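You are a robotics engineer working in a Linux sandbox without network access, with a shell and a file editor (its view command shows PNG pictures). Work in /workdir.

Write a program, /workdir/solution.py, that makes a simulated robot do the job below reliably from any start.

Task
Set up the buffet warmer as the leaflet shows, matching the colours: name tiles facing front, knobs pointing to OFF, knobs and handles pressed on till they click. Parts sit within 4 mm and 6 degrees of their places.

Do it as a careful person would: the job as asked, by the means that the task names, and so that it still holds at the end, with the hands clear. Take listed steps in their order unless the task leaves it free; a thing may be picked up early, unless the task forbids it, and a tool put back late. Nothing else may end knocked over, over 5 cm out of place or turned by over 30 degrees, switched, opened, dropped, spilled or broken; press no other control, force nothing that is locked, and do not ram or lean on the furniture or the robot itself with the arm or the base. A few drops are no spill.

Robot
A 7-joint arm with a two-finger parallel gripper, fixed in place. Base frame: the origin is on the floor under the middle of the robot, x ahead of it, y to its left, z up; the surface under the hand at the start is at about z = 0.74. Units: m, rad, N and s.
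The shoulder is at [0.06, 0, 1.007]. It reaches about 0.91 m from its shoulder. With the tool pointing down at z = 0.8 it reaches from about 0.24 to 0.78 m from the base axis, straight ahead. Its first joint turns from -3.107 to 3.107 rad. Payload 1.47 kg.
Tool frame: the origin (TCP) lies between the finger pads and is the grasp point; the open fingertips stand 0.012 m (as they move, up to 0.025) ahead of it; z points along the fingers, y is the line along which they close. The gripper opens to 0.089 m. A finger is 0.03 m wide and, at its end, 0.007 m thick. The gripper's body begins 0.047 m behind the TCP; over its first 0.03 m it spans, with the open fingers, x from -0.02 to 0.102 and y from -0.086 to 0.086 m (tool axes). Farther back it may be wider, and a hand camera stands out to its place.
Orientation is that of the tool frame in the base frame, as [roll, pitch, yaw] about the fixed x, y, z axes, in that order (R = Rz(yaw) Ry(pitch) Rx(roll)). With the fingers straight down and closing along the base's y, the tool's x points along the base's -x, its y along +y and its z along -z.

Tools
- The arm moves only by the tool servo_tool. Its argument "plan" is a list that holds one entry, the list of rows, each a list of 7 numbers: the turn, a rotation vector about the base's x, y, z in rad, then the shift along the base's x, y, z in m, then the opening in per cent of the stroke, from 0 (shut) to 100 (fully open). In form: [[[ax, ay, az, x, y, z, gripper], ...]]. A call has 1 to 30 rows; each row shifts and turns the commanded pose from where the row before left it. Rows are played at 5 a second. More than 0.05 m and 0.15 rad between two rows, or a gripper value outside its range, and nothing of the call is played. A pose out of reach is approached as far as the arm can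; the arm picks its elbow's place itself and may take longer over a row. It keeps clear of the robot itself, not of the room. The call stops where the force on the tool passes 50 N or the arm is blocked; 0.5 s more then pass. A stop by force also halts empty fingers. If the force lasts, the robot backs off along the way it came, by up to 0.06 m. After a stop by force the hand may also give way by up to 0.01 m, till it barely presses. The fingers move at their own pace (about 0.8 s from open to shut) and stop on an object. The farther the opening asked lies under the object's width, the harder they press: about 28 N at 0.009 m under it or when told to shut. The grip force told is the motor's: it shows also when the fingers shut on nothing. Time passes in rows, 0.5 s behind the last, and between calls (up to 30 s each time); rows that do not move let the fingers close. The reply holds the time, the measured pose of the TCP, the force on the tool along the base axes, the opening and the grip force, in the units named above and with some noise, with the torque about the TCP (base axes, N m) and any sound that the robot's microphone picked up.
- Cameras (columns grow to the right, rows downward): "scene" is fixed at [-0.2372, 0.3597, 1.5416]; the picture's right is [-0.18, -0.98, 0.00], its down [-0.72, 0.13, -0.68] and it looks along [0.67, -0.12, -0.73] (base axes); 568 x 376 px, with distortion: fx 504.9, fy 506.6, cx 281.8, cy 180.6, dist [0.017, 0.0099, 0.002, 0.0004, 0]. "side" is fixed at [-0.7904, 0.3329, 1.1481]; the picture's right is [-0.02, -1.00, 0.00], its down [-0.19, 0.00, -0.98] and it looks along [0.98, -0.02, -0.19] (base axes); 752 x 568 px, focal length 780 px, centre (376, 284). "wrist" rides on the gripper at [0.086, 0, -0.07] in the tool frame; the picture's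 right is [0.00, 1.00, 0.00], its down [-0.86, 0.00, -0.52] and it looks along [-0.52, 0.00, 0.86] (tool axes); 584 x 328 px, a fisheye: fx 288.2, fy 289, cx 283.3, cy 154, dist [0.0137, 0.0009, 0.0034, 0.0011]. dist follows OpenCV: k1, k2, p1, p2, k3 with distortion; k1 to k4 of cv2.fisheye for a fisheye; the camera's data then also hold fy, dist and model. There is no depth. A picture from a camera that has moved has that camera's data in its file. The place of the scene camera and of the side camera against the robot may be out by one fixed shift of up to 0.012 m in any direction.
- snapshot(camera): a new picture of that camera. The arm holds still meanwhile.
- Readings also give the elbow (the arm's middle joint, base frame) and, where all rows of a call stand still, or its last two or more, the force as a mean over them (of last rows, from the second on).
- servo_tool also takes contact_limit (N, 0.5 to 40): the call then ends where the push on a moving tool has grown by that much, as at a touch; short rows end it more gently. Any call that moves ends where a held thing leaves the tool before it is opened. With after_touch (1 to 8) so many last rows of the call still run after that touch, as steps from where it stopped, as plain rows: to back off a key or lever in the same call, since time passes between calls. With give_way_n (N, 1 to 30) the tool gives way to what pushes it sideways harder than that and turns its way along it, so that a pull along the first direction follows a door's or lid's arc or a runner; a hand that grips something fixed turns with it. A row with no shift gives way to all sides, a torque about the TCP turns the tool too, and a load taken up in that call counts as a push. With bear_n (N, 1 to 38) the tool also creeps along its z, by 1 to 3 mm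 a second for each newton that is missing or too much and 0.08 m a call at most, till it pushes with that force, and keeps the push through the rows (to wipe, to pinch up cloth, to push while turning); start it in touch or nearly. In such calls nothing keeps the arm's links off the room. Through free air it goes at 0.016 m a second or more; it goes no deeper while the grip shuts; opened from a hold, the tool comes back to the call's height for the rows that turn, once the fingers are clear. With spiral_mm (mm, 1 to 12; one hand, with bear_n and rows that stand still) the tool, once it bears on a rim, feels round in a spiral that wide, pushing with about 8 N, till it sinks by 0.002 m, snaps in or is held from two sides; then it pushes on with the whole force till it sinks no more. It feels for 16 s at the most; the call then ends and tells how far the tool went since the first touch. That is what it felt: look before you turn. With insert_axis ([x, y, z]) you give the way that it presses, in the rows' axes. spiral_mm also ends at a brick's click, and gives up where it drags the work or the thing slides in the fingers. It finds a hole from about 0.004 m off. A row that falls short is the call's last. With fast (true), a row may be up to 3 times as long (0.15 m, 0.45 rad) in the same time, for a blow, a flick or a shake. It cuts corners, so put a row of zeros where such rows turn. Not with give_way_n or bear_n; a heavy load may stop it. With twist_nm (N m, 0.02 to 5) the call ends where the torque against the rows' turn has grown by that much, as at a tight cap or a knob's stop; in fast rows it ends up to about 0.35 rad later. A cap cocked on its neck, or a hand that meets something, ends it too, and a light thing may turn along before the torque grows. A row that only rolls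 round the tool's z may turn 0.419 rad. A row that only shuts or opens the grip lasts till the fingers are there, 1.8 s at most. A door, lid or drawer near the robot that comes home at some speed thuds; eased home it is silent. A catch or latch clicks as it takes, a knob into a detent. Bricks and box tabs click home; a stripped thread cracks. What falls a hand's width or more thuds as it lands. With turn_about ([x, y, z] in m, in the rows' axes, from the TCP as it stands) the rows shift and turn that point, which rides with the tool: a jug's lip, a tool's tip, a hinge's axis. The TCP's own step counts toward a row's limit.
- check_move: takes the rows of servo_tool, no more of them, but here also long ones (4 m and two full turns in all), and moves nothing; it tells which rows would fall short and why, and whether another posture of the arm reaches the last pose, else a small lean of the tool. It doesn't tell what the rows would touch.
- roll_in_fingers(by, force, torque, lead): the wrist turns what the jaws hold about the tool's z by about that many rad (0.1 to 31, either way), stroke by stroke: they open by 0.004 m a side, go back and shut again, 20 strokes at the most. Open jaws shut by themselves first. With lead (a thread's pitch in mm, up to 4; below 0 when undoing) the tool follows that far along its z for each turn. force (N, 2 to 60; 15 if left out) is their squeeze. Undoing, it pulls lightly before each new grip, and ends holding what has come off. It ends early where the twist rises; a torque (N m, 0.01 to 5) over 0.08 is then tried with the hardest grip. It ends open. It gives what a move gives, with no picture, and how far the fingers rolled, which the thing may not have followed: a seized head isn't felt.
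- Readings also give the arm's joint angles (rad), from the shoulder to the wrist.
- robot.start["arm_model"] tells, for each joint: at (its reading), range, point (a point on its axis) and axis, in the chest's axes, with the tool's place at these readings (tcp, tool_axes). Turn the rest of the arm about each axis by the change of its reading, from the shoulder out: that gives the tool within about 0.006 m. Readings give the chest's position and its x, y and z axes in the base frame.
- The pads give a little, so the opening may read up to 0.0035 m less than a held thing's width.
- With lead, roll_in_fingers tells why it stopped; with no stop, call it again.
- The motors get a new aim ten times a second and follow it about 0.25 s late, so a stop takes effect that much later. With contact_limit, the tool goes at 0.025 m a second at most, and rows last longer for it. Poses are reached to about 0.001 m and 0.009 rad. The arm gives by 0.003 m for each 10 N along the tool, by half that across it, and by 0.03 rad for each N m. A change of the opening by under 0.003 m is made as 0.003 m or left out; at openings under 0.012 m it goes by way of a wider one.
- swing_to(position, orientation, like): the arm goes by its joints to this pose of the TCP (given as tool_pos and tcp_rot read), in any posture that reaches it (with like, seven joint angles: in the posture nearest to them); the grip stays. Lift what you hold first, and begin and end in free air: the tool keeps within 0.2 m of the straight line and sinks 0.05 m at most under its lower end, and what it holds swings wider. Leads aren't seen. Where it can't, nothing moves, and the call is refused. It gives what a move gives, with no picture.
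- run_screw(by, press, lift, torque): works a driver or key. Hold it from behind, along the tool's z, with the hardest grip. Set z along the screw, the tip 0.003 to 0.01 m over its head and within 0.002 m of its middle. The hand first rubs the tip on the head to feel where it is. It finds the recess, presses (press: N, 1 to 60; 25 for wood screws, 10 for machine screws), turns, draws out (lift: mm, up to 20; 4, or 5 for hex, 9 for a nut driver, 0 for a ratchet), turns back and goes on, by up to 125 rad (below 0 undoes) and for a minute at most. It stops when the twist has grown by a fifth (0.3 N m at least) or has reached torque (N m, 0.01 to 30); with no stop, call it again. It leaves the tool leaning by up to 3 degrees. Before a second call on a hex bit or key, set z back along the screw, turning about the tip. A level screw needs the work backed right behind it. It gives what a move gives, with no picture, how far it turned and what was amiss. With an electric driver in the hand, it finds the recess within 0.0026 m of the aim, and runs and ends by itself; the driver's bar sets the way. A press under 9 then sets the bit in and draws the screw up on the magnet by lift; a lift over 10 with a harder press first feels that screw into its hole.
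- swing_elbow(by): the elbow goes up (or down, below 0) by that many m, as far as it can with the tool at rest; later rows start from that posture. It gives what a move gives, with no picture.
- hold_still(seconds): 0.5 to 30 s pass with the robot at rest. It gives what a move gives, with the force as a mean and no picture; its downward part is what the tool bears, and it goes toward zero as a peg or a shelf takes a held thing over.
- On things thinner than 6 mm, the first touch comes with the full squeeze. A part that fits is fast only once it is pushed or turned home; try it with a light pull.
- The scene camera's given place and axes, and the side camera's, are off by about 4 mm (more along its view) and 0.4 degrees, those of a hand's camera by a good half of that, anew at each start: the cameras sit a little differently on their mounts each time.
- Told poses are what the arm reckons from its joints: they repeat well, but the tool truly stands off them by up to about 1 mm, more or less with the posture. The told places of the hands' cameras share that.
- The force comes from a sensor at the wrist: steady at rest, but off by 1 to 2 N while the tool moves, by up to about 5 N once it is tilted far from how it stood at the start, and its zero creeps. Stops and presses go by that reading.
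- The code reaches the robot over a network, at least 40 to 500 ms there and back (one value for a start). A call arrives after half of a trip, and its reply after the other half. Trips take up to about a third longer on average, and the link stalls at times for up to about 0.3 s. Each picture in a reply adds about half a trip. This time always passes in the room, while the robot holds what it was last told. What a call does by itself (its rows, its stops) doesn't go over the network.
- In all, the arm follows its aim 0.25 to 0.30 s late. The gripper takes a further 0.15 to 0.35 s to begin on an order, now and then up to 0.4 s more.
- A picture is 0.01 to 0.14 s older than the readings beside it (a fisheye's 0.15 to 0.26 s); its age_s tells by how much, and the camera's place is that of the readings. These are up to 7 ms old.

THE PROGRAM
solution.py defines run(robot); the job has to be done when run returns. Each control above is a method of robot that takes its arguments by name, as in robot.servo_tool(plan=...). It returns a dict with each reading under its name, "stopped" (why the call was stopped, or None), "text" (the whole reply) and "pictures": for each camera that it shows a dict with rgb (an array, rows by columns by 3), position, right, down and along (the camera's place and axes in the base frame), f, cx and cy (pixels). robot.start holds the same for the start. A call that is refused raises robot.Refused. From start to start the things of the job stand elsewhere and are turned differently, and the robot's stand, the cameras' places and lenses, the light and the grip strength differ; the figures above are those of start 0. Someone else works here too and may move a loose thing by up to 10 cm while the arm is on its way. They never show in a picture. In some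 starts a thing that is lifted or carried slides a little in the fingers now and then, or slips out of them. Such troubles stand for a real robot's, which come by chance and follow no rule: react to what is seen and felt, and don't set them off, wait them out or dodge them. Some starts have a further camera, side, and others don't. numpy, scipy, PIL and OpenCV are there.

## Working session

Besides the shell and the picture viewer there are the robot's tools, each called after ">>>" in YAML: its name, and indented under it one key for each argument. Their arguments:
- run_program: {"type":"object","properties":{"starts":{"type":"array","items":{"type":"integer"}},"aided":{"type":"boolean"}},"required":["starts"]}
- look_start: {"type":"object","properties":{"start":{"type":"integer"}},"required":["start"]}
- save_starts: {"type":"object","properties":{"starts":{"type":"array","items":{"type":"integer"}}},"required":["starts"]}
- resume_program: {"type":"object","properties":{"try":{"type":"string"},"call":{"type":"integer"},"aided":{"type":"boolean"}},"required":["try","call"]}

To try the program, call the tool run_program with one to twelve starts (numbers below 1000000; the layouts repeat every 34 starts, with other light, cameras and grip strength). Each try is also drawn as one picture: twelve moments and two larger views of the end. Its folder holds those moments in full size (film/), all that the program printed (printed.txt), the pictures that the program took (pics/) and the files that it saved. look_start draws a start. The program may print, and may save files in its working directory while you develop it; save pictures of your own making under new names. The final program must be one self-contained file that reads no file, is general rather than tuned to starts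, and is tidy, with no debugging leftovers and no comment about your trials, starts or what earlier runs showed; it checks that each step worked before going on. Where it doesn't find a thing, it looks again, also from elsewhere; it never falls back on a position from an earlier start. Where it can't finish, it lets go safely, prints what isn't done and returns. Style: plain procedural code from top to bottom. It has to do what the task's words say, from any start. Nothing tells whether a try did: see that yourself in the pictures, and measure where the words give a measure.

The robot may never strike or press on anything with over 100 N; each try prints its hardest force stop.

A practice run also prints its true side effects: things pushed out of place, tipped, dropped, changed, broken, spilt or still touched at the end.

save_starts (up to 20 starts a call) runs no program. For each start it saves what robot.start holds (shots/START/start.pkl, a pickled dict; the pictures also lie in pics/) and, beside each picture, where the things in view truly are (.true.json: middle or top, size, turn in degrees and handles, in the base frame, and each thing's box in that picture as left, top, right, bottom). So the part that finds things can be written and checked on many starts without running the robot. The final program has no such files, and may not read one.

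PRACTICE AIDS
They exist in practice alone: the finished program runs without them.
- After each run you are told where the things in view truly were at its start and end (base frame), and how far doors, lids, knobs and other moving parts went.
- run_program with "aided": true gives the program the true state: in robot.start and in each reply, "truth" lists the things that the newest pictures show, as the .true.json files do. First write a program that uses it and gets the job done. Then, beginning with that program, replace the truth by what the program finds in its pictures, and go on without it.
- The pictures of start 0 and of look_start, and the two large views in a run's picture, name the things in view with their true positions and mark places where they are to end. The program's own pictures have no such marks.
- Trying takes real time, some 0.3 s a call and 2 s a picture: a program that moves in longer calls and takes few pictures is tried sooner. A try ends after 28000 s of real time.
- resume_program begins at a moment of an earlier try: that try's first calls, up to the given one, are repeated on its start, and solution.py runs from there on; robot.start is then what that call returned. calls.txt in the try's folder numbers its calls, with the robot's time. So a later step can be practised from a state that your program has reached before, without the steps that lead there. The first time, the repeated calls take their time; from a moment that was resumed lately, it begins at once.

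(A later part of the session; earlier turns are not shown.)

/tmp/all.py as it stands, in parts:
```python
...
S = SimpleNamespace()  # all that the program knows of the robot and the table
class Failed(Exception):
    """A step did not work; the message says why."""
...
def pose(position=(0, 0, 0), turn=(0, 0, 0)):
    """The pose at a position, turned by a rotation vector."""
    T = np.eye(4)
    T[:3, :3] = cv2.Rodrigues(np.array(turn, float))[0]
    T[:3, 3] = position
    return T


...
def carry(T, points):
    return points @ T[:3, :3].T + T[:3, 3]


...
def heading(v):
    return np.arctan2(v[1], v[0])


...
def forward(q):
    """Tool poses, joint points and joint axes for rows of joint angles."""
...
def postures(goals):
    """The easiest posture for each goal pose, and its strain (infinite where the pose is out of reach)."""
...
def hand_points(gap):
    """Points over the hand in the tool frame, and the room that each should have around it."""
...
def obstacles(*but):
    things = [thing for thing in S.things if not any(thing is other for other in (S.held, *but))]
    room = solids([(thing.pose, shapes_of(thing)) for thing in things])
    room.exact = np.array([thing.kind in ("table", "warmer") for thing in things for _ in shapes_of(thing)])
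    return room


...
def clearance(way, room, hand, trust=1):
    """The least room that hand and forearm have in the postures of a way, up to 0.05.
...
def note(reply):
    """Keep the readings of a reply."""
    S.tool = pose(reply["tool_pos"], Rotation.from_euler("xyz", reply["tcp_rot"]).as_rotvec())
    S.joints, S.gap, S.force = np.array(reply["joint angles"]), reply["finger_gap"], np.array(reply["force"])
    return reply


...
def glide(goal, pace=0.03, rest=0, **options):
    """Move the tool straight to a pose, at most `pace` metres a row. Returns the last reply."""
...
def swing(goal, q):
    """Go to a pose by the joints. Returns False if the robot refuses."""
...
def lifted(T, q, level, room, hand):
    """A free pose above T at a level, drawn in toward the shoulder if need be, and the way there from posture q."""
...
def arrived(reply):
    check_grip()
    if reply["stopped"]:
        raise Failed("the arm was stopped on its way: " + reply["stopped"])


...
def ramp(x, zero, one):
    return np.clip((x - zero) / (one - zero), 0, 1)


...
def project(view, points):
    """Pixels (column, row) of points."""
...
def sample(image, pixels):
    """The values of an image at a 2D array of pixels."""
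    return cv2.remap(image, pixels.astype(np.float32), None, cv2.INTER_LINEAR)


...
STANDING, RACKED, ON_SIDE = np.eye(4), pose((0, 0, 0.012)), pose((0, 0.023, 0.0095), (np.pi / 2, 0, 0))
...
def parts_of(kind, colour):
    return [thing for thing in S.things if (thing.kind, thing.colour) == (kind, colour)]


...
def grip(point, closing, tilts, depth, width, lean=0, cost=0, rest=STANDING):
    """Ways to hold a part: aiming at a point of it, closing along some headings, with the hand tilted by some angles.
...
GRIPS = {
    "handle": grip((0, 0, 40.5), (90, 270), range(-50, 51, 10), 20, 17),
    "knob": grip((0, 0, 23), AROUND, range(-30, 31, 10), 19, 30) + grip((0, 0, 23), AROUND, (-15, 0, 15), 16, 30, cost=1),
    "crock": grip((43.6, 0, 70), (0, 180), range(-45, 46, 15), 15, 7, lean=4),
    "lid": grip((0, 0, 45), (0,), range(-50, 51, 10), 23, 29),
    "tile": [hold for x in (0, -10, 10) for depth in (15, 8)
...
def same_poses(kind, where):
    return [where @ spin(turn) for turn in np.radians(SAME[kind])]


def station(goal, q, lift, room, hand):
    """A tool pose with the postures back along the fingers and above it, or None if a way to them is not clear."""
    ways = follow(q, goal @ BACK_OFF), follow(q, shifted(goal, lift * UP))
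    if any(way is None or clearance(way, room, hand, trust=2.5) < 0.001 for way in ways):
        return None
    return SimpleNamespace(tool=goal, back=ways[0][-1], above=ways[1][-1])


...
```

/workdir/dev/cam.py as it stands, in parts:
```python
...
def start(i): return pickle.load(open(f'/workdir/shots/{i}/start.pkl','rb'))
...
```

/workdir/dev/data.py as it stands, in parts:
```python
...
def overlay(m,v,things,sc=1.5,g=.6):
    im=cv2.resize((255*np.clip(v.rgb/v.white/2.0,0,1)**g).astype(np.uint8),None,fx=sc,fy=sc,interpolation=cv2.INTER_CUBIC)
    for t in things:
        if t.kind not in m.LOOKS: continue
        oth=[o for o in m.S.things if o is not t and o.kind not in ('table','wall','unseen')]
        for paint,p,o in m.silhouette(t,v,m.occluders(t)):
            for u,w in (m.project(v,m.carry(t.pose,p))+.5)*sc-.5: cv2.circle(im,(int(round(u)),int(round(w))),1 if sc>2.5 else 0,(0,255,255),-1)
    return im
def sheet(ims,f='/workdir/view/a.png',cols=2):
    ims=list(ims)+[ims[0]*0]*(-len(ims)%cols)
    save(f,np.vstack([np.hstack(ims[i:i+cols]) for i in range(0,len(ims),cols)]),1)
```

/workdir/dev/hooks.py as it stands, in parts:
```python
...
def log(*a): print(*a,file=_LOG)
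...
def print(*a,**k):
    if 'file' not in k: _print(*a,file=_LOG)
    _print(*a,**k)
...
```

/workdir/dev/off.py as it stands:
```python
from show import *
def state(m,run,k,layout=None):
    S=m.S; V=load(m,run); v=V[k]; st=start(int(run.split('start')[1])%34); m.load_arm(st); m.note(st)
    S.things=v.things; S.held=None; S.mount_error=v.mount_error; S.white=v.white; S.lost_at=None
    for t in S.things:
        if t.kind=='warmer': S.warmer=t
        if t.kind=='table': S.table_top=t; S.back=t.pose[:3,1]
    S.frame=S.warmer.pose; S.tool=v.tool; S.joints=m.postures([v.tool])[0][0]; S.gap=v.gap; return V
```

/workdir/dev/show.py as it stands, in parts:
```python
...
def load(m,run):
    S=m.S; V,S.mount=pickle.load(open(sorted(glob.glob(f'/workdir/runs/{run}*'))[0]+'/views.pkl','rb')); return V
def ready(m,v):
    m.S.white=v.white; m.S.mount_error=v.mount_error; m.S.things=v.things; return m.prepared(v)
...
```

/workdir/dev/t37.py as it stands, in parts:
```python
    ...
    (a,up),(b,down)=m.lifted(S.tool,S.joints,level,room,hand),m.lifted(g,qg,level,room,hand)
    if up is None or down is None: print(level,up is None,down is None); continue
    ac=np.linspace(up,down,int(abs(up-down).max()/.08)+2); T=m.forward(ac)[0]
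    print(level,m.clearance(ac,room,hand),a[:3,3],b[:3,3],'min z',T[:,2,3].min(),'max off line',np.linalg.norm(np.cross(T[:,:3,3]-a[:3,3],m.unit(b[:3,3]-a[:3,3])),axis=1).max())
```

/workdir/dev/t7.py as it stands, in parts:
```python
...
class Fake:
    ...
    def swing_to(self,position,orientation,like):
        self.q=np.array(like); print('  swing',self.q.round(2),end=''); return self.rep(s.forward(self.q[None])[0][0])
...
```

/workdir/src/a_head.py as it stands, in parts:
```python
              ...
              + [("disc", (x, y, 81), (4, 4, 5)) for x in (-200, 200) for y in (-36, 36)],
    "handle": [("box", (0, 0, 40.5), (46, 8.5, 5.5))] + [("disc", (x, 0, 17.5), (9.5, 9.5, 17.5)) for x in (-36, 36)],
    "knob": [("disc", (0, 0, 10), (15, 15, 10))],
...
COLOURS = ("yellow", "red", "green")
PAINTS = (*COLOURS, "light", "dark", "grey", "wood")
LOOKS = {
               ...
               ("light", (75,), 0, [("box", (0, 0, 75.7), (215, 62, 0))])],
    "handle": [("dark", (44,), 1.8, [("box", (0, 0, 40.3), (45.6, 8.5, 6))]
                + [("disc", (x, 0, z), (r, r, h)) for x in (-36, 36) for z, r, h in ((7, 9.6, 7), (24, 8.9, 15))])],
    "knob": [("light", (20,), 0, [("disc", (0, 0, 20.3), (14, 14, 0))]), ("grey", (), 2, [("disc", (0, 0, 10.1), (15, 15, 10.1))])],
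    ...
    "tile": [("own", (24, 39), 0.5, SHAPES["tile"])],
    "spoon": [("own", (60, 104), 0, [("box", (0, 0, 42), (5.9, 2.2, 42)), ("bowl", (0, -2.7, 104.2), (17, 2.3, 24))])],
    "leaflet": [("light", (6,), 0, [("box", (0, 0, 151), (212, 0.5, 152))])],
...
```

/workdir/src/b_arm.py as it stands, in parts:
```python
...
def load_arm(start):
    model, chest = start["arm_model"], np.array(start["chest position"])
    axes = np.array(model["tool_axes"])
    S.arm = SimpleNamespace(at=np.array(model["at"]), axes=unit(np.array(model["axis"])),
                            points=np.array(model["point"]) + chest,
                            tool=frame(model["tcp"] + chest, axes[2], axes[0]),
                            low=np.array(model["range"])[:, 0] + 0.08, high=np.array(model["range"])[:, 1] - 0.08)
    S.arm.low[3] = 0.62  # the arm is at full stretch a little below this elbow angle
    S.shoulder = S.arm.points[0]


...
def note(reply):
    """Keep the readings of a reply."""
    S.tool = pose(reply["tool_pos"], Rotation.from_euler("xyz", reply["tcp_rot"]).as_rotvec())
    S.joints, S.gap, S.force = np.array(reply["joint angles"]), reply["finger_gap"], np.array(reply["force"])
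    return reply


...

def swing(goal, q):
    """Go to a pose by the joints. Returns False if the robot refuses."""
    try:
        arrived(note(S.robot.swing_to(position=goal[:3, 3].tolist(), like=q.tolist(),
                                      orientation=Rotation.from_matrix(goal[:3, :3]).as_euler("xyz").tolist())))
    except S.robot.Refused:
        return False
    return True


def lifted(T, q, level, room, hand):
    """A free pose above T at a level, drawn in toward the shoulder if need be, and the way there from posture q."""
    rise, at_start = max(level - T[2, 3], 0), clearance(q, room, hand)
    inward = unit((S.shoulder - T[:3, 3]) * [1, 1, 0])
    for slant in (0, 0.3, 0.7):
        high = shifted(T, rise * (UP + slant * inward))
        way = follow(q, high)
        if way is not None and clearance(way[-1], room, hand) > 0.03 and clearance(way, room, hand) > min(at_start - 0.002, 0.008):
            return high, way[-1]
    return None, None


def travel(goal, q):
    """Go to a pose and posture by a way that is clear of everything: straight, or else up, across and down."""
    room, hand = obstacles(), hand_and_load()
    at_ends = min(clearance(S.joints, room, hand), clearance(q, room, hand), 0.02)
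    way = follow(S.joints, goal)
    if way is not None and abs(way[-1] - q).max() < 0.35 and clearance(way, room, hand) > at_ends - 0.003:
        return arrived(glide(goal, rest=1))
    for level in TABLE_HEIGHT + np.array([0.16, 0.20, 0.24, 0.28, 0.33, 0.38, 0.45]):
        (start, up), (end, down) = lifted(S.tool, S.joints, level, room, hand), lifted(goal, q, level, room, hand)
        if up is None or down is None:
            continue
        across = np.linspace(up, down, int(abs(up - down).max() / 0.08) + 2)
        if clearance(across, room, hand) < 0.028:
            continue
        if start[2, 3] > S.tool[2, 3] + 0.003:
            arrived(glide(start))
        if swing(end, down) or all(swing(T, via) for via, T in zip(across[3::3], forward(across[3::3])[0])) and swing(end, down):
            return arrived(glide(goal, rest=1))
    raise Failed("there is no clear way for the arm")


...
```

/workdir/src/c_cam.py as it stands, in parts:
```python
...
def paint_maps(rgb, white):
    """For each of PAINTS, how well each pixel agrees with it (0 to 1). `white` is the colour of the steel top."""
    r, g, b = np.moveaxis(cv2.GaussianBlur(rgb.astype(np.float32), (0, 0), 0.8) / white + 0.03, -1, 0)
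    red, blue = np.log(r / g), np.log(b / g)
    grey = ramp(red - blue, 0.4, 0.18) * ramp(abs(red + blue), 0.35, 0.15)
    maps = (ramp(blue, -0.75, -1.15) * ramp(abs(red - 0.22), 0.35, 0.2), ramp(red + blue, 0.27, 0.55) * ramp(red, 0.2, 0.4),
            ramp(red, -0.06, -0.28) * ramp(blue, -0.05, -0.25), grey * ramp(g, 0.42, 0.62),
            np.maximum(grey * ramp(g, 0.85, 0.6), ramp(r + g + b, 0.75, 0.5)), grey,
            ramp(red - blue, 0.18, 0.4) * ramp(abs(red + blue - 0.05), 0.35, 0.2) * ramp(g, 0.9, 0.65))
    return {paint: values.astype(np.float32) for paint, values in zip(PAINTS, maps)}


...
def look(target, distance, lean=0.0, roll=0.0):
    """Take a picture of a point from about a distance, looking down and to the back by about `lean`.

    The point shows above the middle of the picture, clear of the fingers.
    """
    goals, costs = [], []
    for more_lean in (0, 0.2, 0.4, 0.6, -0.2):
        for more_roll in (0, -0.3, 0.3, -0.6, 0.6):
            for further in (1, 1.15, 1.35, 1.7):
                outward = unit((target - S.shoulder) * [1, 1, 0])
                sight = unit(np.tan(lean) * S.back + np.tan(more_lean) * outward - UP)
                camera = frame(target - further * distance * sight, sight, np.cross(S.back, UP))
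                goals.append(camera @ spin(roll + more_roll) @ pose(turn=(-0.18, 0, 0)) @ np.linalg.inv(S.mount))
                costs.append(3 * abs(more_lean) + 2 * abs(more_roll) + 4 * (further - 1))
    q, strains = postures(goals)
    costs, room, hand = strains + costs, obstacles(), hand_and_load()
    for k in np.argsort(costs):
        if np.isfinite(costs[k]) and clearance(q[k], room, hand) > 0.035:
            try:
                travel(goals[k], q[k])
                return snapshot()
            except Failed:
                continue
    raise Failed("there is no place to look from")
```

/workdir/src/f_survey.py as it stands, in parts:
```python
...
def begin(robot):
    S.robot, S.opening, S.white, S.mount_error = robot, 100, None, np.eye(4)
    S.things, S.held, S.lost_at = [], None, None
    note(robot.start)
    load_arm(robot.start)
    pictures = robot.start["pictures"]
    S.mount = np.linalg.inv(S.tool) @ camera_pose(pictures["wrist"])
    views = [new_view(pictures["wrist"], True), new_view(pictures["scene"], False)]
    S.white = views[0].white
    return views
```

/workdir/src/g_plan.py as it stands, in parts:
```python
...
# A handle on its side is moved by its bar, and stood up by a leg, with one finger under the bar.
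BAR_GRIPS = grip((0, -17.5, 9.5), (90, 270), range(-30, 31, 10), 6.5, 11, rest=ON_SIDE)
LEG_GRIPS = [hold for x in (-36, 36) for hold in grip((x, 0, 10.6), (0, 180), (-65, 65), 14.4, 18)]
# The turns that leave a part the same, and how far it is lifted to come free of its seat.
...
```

```bash
cd /workdir; cp -r src /tmp/src_015; python - <<'E'
import re
def sub(f,a,b):
    s=open(f).read(); assert s.count(a)==1,(f,a,s.count(a)); open(f,'w').write(s.replace(a,b))
A,B,C,D,E,F,G,H=['src/'+x+'.py' for x in 'a_head b_arm c_cam d_fit e_search f_survey g_plan h_work'.split()]
sub(A,'''[("box", (0, 0, 40.5), (46, 8.5, 5.5))] + [("disc", (x, 0, 17.5), (9.5, 9.5, 17.5))''','''[("box", (0, 0, 40), (45, 8.5, 8))] + [("disc", (x, 0, 16), (9.5, 9.5, 16))''')
sub(A,'''"light", "dark", "grey", "wood")''','''"light", "dark", "grey", "slate", "wood")''')
sub(A,'''[("dark", (44,), 1.8, [("box", (0, 0, 40.3), (45.6, 8.5, 6))]''','''[("slate", (44,), 2.5, [("box", (0, 0, 39.9), (44.9, 8.5, 7.8))]''')
sub(A,'''(24, 8.9, 15))''','''(24, 8.6, 15))''')
sub(A,'''[("box", (0, 0, 42), (5.9, 2.2, 42)), ("bowl", (0, -2.7, 104.2), (17, 2.3, 24))])],''','''[("box", (0, 0, 42), (5.9, 1.7, 42)), ("bowl", (0, -2.7, 104.2), (17, 1.8, 24)),
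                                     ("bowl", (0, -0.5, 104.2), (13, 3.8, 18))])],''')
sub(C,'''    grey = ramp(red - blue, 0.4, 0.18) * ramp(abs(red + blue), 0.35, 0.15)
''','''    neutral = ramp(abs(red + blue), 0.35, 0.15)
    grey = ramp(red - blue, 0.4, 0.18) * neutral
''')
sub(C,'''ramp(r + g + b, 0.75, 0.5)), grey,
''','''ramp(r + g + b, 0.75, 0.5)), grey,
            ramp(red - blue, 0.25, 0) * neutral * (1 - 0.5 * ramp(g, 0.6, 0.85)),
''')
sub(C,'''    for more_lean in (0, 0.2, 0.4, 0.6, -0.2):
        for more_roll in (0, -0.3, 0.3, -0.6, 0.6):
            for further in (1, 1.15, 1.35, 1.7):''','''    for more_lean in (0, 0.2, 0.4, 0.6, -0.25):
        for more_roll in (0, -0.4, 0.4, -0.9, 0.9, -1.5, 1.5, np.pi):
            for further in (1, 1.25, 1.65):''')
sub(C,'''2 * abs(more_roll) + 4''','''1.6 * abs(more_roll) ** 0.5 + 4''')
sub(C,'''        if np.isfinite(costs[k]) and clearance''','''        if strains[k] < 5 and clearance''')
sub(B,'''    S.arm.low[3] = 0.62  # the arm is at full stretch a little below this elbow angle
''','''    S.arm.low[3] = 0.62  # the arm is at full stretch a little below this elbow angle
    S.arm.low[4], S.arm.high[4] = -2.0, 2.0  # a flipped wrist sweeps widely when it turns back
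''')
sub(B,'''np.array(reply["force"])
''','''np.array(reply["force"])
    S.clicked = S.clicked or "snap" in reply["text"]
''')
s=open(B).read()
a=s.index('def swing(goal, q):'); b=s.index('def lifted(')
s=s[:a]+'''def swing(q):
    """Go to a posture by the joints, in stages so short that the robot keeps to that way. Returns False if it refuses."""
    stages = np.linspace(S.joints, q, int(abs(q - S.joints)[:6].max() / 1.1) + 2)[1:]
    for stage, T in zip(stages, forward(stages)[0]):
        try:
            reply = S.robot.swing_to(position=T[:3, 3].tolist(), like=stage.tolist(),
                                     orientation=Rotation.from_matrix(T[:3, :3]).as_euler("xyz").tolist())
        except S.robot.Refused:
            return False
        arrived(note(reply))
    return True


def clear_swing(a, b, room, hand):
    return clearance(np.linspace(a, b, int(abs(a - b).max() / 0.08) + 2), room, hand) > 0.028


'''+s[b:]
a=s.index('        if up is None or down is None:\n            continue\n        across'); b=s.index('    raise Failed("there is no clear way')
s=s[:a]+'''        if up is None or down is None or not clear_swing(up, down, room, hand):
            continue
        if start[2, 3] > S.tool[2, 3] + 0.003:
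            arrived(glide(start))
        if clear_swing(S.joints, down, room, hand) and swing(down):
            return arrived(glide(goal, rest=1))
'''+s[b:]
s=s.replace("(start, up), (end, down) =","(start, up), (_, down) =")
open(B,'w').write(s)
sub(F,'''S.things, S.held, S.lost_at = [], None, None''','''S.things, S.held, S.lost_at, S.clicked = [], None, None, False''')
sub(G,'''grip((0, -17.5, 9.5), (90, 270), range(-30, 31, 10), 6.5, 11, rest=ON_SIDE)''','''grip((0, -17, 9.5), (90, 270), range(-30, 31, 10), 6.5, 16, rest=ON_SIDE)''')
sub(G,'''grip((x, 0, 10.6), (0, 180)''','''grip((x, 0, 9.3), (0, 180)''')
E
sed -i 's/m.note(st)/m.S.clicked=False; m.note(st)/' dev/data.py dev/off.py; cat dev/t16.py dev/t27.py dev/t24.py
```

```text
from data import *
m=lib(); S=m.S
SEAT={k:np.array(v)/1e3 for k,v in m.SEATS.items()}
def scene(i):
    st=start(i); m.note(st); m.load_arm(st); S.held=None
    TT=true_things(m,truth(i)); w=[t for t in TT if t.kind=='warmer'][0]; S.warmer=w
    F=w.pose if w.pose[:3,1]@w.pose[:3,3]>0 else w.pose@m.spin(np.pi)
    R=m.pose(w.pose[:3,3],(0,0,-np.pi/4)); tl=[t for t in TT if t.kind=='tile']
    rev=F is not w.pose
    S.things=TT+[m.new_thing('table',R@m.pose((0,(.17 if rev else .12)-.235,0))),m.new_thing('leaflet',R@m.pose((.45,-.033 if rev else -.07,0),(-.52,0,0)))]
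    TT+=[m.new_thing('handle',F@m.pose((x,-.14 if rev else -.175,0))) for x in (.03,.14)]; S.things+=TT[-2:]
    return TT,w
if __name__=='__main__':
  for i in map(int,sys.argv[1:]):
    TT,w=scene(i); t0=time.time(); print(i)
    for kind in ('handle','knob','crock','lid','tile','spoon'):
        P=[t for t in TT if t.kind==kind]; out=[]
        if P[0].colour: P.sort(key=lambda t:m.COLOURS.index(t.colour))
        for k,t in enumerate(P):
            T=w.pose@(m.pose(((-.2,.2)[k],0,.076),(0,0,np.pi/2)) if kind=='handle' else m.pose(np.array(SEAT[kind])+(.125*(k-1),0,0)))
            try:
                p=m.plan_move(t,m.GRIPS[kind],m.same_poses(kind,T)); X=np.linalg.inv(w.pose)@p.stations[1].tool
                out.append('c%.1f tilt%2.0f cam%4.0f'%(p.cost,np.degrees(np.arccos(-X[2,2])),np.degrees(m.heading(X[:,0]))))
            except AttributeError: out.append('FAIL')
            t.pose=T; t.racked=False
        print('  %-6s'%kind,' | '.join(out))
    print('  %.0fs'%(time.time()-t0))
# survey on stored views
from ev import *
for run in sys.argv[1:]:
    i=int(run.split('start')[-1]); V=load(m,run); TT=true_things(m,truth(i%34)); t0=time.time()
    k0=[k for k,v in enumerate(V) if any(t.kind=='leaflet' for t in v.things)][0]
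    sv=[ready(m,v) for v in V[k0-9:k0+2]]; S.things=[t for t in V[k0].things]; S.held=None
    w=S.warmer=[t for t in S.things if t.kind=='warmer'][0]; S.table_top=[t for t in S.things if t.kind=='table'][0]
    for t in S.things: t.pose[2,3]=.74
    S.mount_error=np.eye(4); m.fit(w,sv,(.005,.005,0,0,0,.02),(6,3,2),calibrate=True); s=m.fit(w,sv,(.005,.005,0,0,0,.02),(4,2,2),calibrate=True)
    area=m.new_area(S.table_top.pose,(.63,.25),sv); ok=m.find_missing(area); out=[]
    for t in S.things[4:]:
        c=[u for u in TT if u.kind==t.kind and u.colour==t.colour]
        e=min([np.linalg.norm(u.pose[:3,3]-t.pose[:3,3]) for u in c]+[9]) if c else 0
        out.append('%s%.2f/%.0f'%(t.kind[0],t.merit,e*1e3))
    # best false merits: search again with everything known
    fal=[]
    for kind,col,n in m.PARTS:
        best=0
        for rest,turns in m.RESTS[kind]:
            tried=0
            for where,score in m.candidates(kind,col,area,rest,turns):
                p=m.new_thing(kind,where,col); p.racked=rest is m.RACKED
                if m.overlaps(p) or (col and m.colour_of(p,sv)!=col): continue
                best=max(best,score+m.fit(p,sv,(.005,.005,0,0,0,.1*(turns[1]>0)),(4,3,2))); tried+=1
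                if tried==3: break
        fal.append('%s%.2f'%(kind[0],best))
    print(i,ok,'w%.2f'%s,' '.join(out),'\n    false',' '.join(fal),'%.0fs'%(time.time()-t0))
# in-hand measure under synthetic slides
from ev import *
D=pickle.load(open('/tmp/held.pkl','rb')); rng=np.random.default_rng(0)
kinds=sys.argv[1].split(','); 
if len(sys.argv)>2: exec(open(sys.argv[2]).read(),m.__dict__)
E={}
for r,k,n,kind,tr,rest,v in D:
    if kind not in kinds or n!=1: continue
    ready(m,v); S.held=[t for t in v.things if t.is_held][0]; S.tool=v.tool; S.gap=v.gap; H0=v.held[1]
    if tr is None: tr=np.array([0,0,13.5 if (r,k)==('47',14) else 1.])
    if kind=='crock': tr[1]=np.sign(tr[1])*2
    else: tr[1]=0
    HT=m.shifted(H0,tr/1e3); mid=np.array([0,0,0.]); out=[]
    for slide in (0,5,11):
        S.in_hand=m.shifted(HT,(rng.uniform(-1,1)/1e3,0,-slide/1e3)); t0=time.time()
        s=m.measure_in_hand(v); e=(m.carry(S.in_hand,mid)-m.carry(HT,mid))*1e3; a=np.degrees(m.difference(HT,S.in_hand)[1][1])
        out.append(np.r_[e[0],e[2],a,s]); E.setdefault(kind,[]).append(out[-1])
    out=np.array(out)
    if abs(out[:,:2]).max()>2.5: print(r,k,kind,tr,rest[-6:],' | '.join('%.1f %.1f r%.1f s%.2f'%tuple(o) for o in out))
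    [delattr(v,a) for a in('smooth','paint','lit','open','fingers')]
for k,e in sorted(E.items()): e=np.array(e); print(k,len(e),'mean',e.mean(0),'sd',e.std(0),'min s %.2f'%e[:,3].min())
print(time.time()-t0)
```

```bash
cd /workdir/dev; python -c "
from cam import start
print(start(3).keys())"; sed -i 's/ramp(blue, -0.75, -1.15) \* ramp(abs(red - 0.22), 0.35, 0.2)/ramp(blue, -0.62, -1.0) * ramp(abs(red - 0.22), 0.35, 0.2)/' ../src/c_cam.py; (python t27.py 015_start27 015_start41 015_start12 015_start6 > /tmp/a.txt 2>&1 &  python t27.py 015_start20 015_start30 015_start19 015_start15 >/tmp/b.txt 2>&1; wait); cat /tmp/a.txt /tmp/b.txt; python t34.py | head -9
```

```text
dict_keys(['stopped', 'text', 'time_s', 'tool_pos', 'tcp_rot', 'force', 'moment', 'finger_gap', 'grip_force', 'joint angles', 'elbow', 'chest position', 'chest axes', 'pictures', 'arm_model'])
27 True w0.83 c0.43/1 c0.57/0 c0.56/1 l1.21/1 l1.21/1 l1.20/1 s1.02/1 s0.97/1 s0.93/1 t0.92/1 t1.06/2 t1.13/1 h0.74/0 h0.72/0 k1.30/1 k1.18/1 k1.14/1 
    false c0.15 c0.00 c0.00 l0.22 s0.29 s0.38 s0.25 t0.48 t0.34 t0.32 h0.45 k0.45 33s
41 True w0.95 c0.51/1 c0.72/1 c0.79/0 l1.29/2 l1.27/1 l1.22/0 s1.12/1 s1.04/1 s1.12/1 t1.17/1 t1.04/1 t1.19/0 h0.99/0 h0.93/0 k1.27/1 k1.15/1 k1.14/1 
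    false c0.12 c0.00 c0.00 l0.00 s0.35 s0.50 s0.16 t0.56 t0.35 t0.41 h0.46 k0.36 39s
12 True w0.91 c0.45/2 c0.69/1 c0.78/1 l1.29/1 l1.24/1 l1.21/1 s1.03/1 s1.07/1 s1.11/1 t1.04/1 t0.98/1 t1.03/2 h1.04/0 h0.93/0 k1.06/2 k1.02/1 k0.95/1 
    false c0.00 c0.00 c0.18 l0.00 s0.41 s0.51 s0.29 t0.51 t0.43 t0.29 h0.41 k0.37 42s
6 True w0.88 c0.51/0 c0.65/0 c0.67/2 l1.23/1 l1.22/1 l1.22/1 s1.02/1 s1.12/1 s1.13/1 t1.11/0 t1.02/1 t0.96/1 h0.92/0 h0.86/0 k1.14/1 k1.11/1 k0.95/1 
    false c0.00 c0.00 c0.00 l0.00 s0.51 s0.54 s0.27 t1.13 t0.42 t0.30 h0.39 k0.46 36s
20 True w0.95 c0.49/1 c0.70/1 c0.82/0 l1.27/1 l1.22/1 l1.19/1 s1.13/1 s1.12/1 s1.21/1 t0.93/0 t1.17/0 t1.18/1 h1.08/0 h1.07/0 k1.32/0 k1.18/0 k1.14/1 
    false c0.00 c0.00 c0.00 l0.18 s0.29 s0.50 s0.35 t0.34 t0.32 t0.41 h0.39 k0.34 32s
30 True w0.84 c0.44/3 c0.70/1 c0.59/0 l1.22/2 l1.21/2 l1.13/2 s1.00/1 s0.94/1 s1.05/2 t0.99/2 t0.95/2 t1.01/2 h1.04/0 h0.90/0 k1.11/1 k1.06/2 k0.91/2 
    false c0.00 c0.00 c0.00 l0.00 s0.39 s0.36 s0.27 t0.39 t0.39 t0.31 h0.36 k0.37 39s
19 True w0.96 c0.50/1 c0.86/1 c0.83/1 l1.35/1 l1.32/1 l1.26/1 s1.11/1 s1.10/1 s1.18/1 t1.06/1 t1.16/1 t1.21/1 h1.06/0 h1.05/0 k1.15/1 k1.11/1 k1.10/0 
    false c0.00 c0.00 c0.00 l0.25 s0.35 s0.57 s0.31 t0.48 t0.40 t0.36 h0.46 k0.45 41s
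15 True w0.91 c0.47/1 c0.69/0 c0.73/1 l1.14/1 l1.14/1 l1.14/1 s1.11/1 s0.98/1 s1.11/1 t1.07/1 t1.08/1 t1.14/1 h0.94/0 h0.87/0 k1.38/1 k1.33/1 k1.24/1 
    false c0.00 c0.00 c0.00 l0.16 s0.37 s0.33 s0.28 t0.38 t0.39 t0.37 h0.36 k0.39 36s
-2 0.33 6
0 0.39 8
2 0.19 12
4 0.17 16
6 0.17 21
8 0.22 24
10 0.11 28
12 0.27 32
14 0.21 37
```

```bash
cd /workdir/dev; cat > t40.py <<'E'
from off import *
m=lib(); S=m.S; ims=[]
for run,k,p in(('015_start27',5,'slate'),('015_start6',6,'yellow'),('015_start6',7,'yellow')):
    V=load(m,run); print([i for i,v in enumerate(V) if any(t.kind=='leaflet' for t in v.things)][0]); v=ready(m,V[k])
    ims+=[overlay(m,v,[],1.4),cv2.resize(np.repeat((255*v.paint[p]).astype('u1')[...,None],3,2),None,fx=1.4,fy=1.4)]
sheet(ims,cols=2)
for n in (2,3,6,12,15,17,19,20,27,30,41,47):
    V=load(m,f'015_start{n}'); X=[]
    for v in V[11:40]:
        for kind,col,P0,P in v.fits[:1]:
            if kind=='handle' and P[2,2]>.9 and P[2,3]<.75:
                ready(m,v); px=m.project(v,m.carry(P,np.array([(x,0,.047) for x in np.linspace(-.03,.03,30)])))[None]; c=m.sample(v.smooth,px)[0].mean(0)+.03; X.append(np.log(c[0]/c[2]))
    v=ready(m,V[6]); F=v.smooth[290:320,255:275].reshape(-1,3)
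    print(n,np.array(X),V[0].white)
E
python t40.py
```

```text
9
9
9
2 [-0.09 -0.08 -0.04 -0.08] [93.67 85.22 78.86]
3 [-0.13 -0.12] [96.95 96.81 92.65]
6 [-0.13 -0.13] [85.79 78.27 72.72]
12 [-0.09 -0.1   0.33 -0.08 -0.05] [85.24 86.97 84.82]
15 [-0.11 -0.11 -0.14 -0.13] [101.28 102.2   98.45]
17 [-0.19 -0.18 -0.12 -0.12 -0.12 -0.11 -0.12] [99.88 93.77 83.25]
19 [-0.18 -0.19] [83.3  78.99 73.87]
20 [-0.13 -0.13 -0.12 -0.13] [114.71 114.45 110.74]
27 [-0.08 -0.11 -0.04 -0.04] [86.25 78.85 71.97]
30 [-0.12 -0.12 -0.13 -0.11] [95.27 93.68 90.23]
41 [-0.11 -0.11 -0.12 -0.11] [104.17 102.44  99.08]
47 [-0.15 -0.19 -0.14 -0.13] [77.69 75.73 66.83]
```

View /workdir/view/a.png

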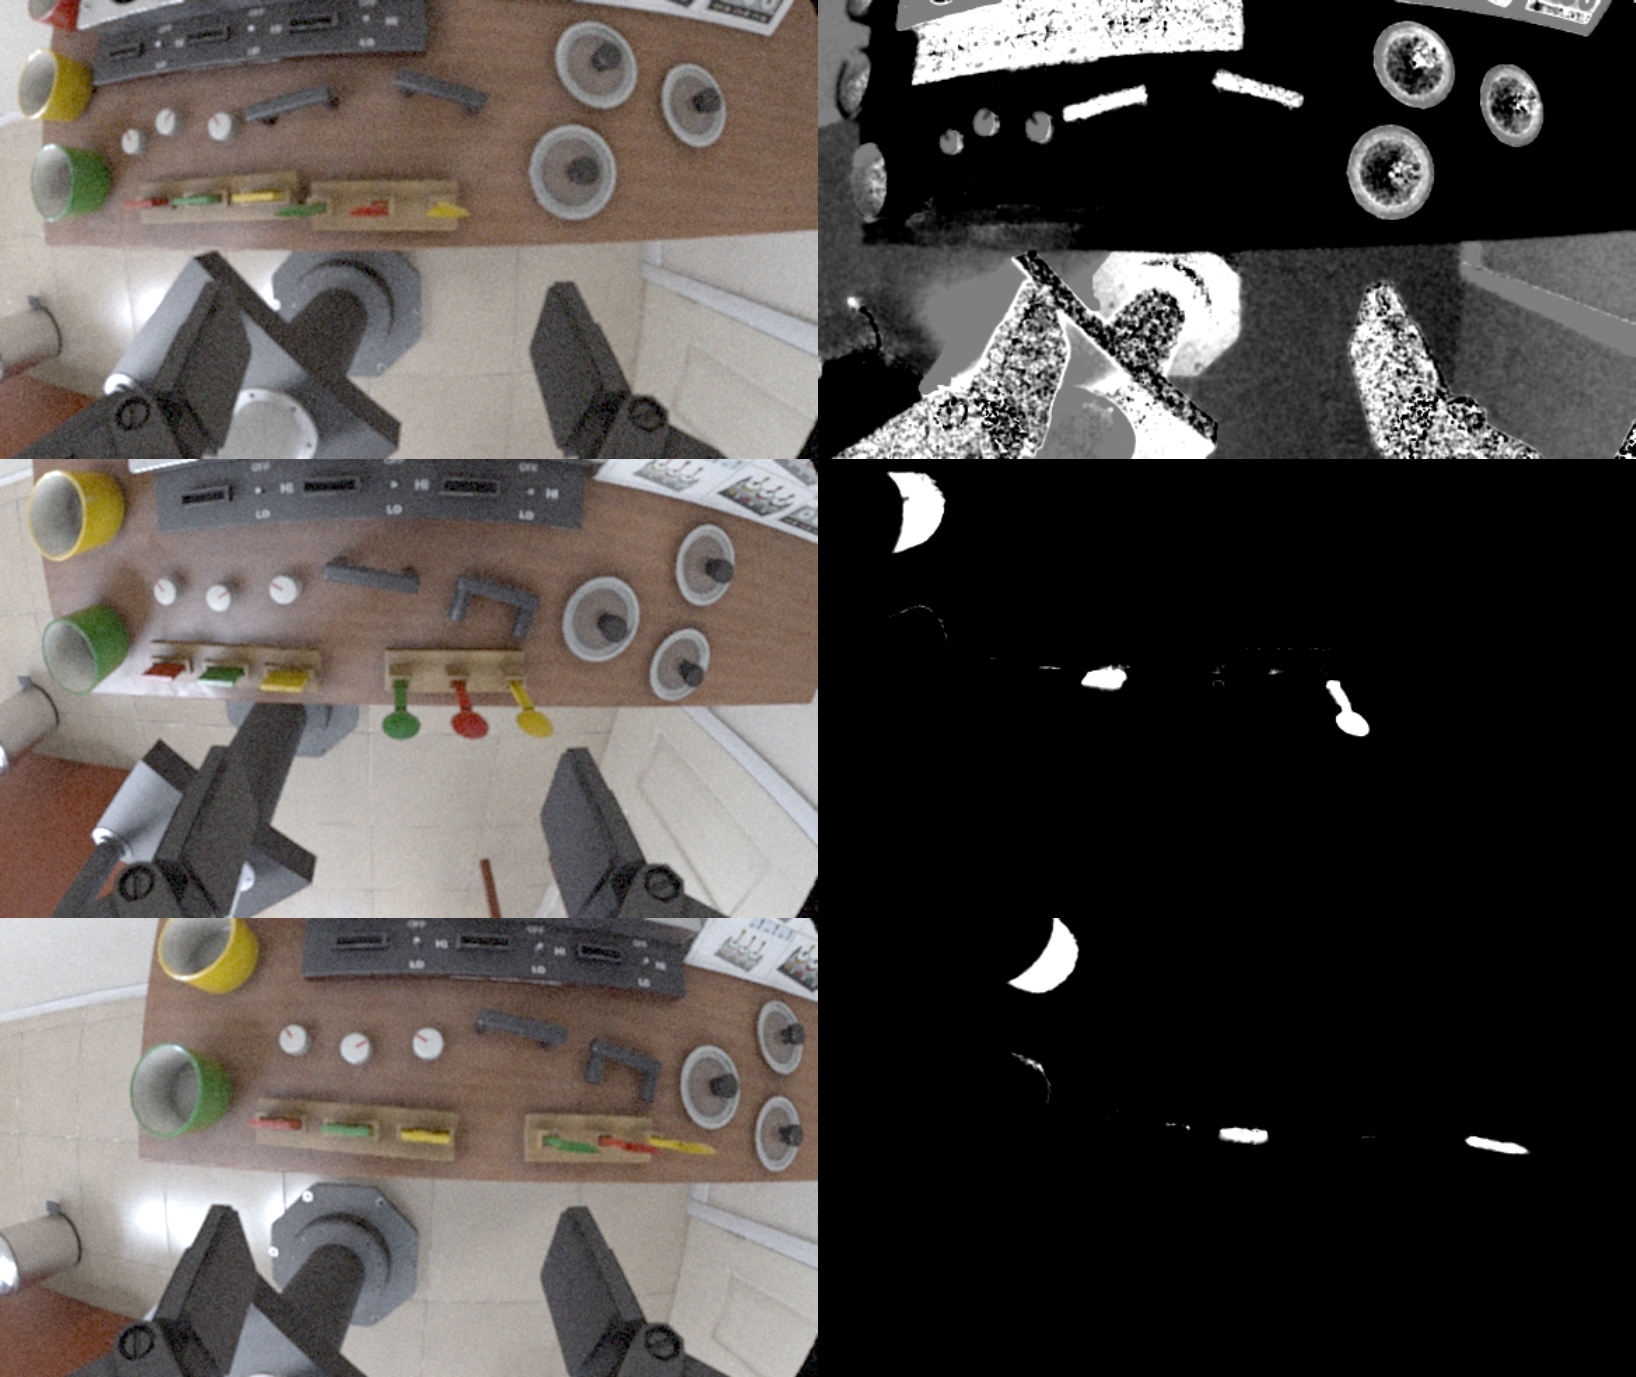

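```bash
cd /workdir/dev; tail -12 ../runs/015_start17/log.txt | cut -c1-200; cat > t41.py <<'E'
from off import *
m=lib(); S=m.S
V=state(m,'015_start17',18); W=S.warmer.pose; print(W[:3,3],np.degrees(m.heading(W[:,0])))
for t in S.things[3:]: print(t.kind,t.colour,(np.linalg.inv(W)@t.pose)[:3,3]*1e3,'%.0f'%np.degrees(m.heading((np.linalg.inv(W)@t.pose)[:,0])),end='; ')
p=[t for t in m.parts_of('handle',None) if t.place is None][0]; seat=W@m.pose((.2,0,.076),(0,0,np.pi/2)); print('\nseat r',np.hypot(*seat[:2,3]))
room=m.obstacles(p)
for g in m.GRIPS['handle'][:11]:
    out=[]
    for T in m.same_poses('handle',p.pose)+m.same_poses('handle',seat):
        q,c=m.postures([T@g.tool]); out.append('%5.1f/%3.0f/%d'%(c[0],1e3*m.clearance(q[0],room,m.hand_points(.029),2.5),bool(np.isfinite(c[0]) and m.station(T@g.tool,q[0],.037,room,m.hand_points(.029)))))
    print(g.tool[:3,2],*out)
E
python t41.py
```

```text
a handle: no grip reaches both it and its place
    v17 fit handle 0.55 d [ 0.2 -0.5  0. ] t [ 0.   0.  -0.2] [ 182.  -170.4    0. ] r[0.  0.  4.8]
      shows 0.66
a handle: no grip reaches both it and its place
    v18 fit handle 0.59 d [-0.8  0.4  0. ] t [ 0.   0.  -0.3] [ 181.2 -170.     0. ] r[0.  0.  4.5]
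      shows 0.68
a handle: no grip reaches both it and its place
    v19 fit handle 0.57 d [ 0.6 -0.2  0. ] t [ 0.  0. -0.] [ 181.8 -170.2    0. ] r[0.  0.  4.5]
      shows 0.67
a handle: no grip reaches both it and its place
    v23 SITS handle None True 0.78 [-0.7  0.5 -1.3] [-0.1 -0.7  0. ]
[]
[0.64 0.35 0.74] -47.38337280886111
crock yellow [-301.94  -77.6     0.  ] 2; crock red [-306.43   85.06    0.  ] 2; crock green [-271.11 -236.92    0.  ] 2; lid None [ 359.71 -106.53    0.  ] 2; lid None [ 405.01 -228.32    0.  ] 2; lid None [ 573.57 -174.66    0.  ] 2; spoon yellow [ 204.56 -229.97   12.  ] -2; spoon red [ 144.14 -228.79   12.  ] -5; spoon green [  84.11 -228.6    12.  ] -4; tile yellow [   9.68 -277.1    12.  ] 3; tile red [-140.66 -285.94   12.  ] 4; tile green [ -65.16 -281.17   12.  ] 4; handle None [ 182.03 -170.37    0.  ] 5; handle None [-200.66    0.12   76.49] -90; knob None [ -28.91 -177.07    0.  ] 68; knob None [-155.39 -207.19    0.  ] 52; knob None [ -94.68 -205.99    0.  ] 139; 
seat r 0.7998613922784047
[ 0.77  0.   -0.64]   0.8/ -5/0   inf/-227/0   1.1/ 50/1   inf/ 50/0
[ 0.64  0.   -0.77]   0.6/ -5/0   0.6/ -1/0   0.5/ 50/1   inf/ 50/0
[ 0.5   0.   -0.87]   0.4/ -5/0   0.1/ -1/0   0.5/ 50/1   inf/ 50/0
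[ 0.34  0.   -0.94]   0.3/ -5/0   0.1/ -2/0   0.5/ 50/1   inf/ 50/0
[ 0.17  0.   -0.98]   0.3/ -4/0   0.1/ -1/0   1.1/ 50/1   inf/-325/0
[ 0.  0. -1.]   0.4/ -1/0   0.1/ -1/0   inf/-168/0   inf/-169/0
[-0.17  0.   -0.98]   0.4/ -1/0   0.1/ -4/0   inf/-340/0   0.6/ 46/1
[-0.34  0.   -0.94]   0.5/ -2/0   0.2/ -5/0   inf/-220/0   0.0/ 50/1
[-0.5   0.   -0.87]   0.5/ -1/0   0.4/ -5/0   inf/ 50/0   0.1/ 50/1
[-0.64  0.   -0.77]   1.0/ -1/0   0.9/ -5/0   inf/ 50/0   0.2/ 50/1
[-0.77  0.   -0.64]   inf/-101/0   1.2/ -5/0   inf/ 50/0   0.9/ 50/1
```

```bash
cd /workdir/dev; cat >> t41.py <<'E'
for x in(15,28):
  print(x)
  for g in m.grip((x,0,40.5),(90,270),range(-50,51,10),20,17):
    out=[]; ok=0
    for n,T in enumerate(m.same_poses('handle',p.pose)+m.same_poses('handle',seat)):
        q,c=m.postures([T@g.tool]); st=bool(np.isfinite(c[0]) and m.station(T@g.tool,q[0],.037,room,m.hand_points(.029))); ok+=st and n<2
        out.append('%5.1f/%3.0f/%d'%(c[0],1e3*m.clearance(q[0],room,m.hand_points(.029),2.5),st))
    if ok: print(g.tool[:3,2],*out)
E
python t41.py | tail -n +15
```

```text
15
28
[-0.34  0.   -0.94]   0.5/  3/1   0.3/ -5/0   inf/-258/0   0.1/ 38/1
[-0.34  0.   -0.94]   0.1/  3/1   0.3/ -5/0   inf/ 50/0   0.5/ 38/1
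```

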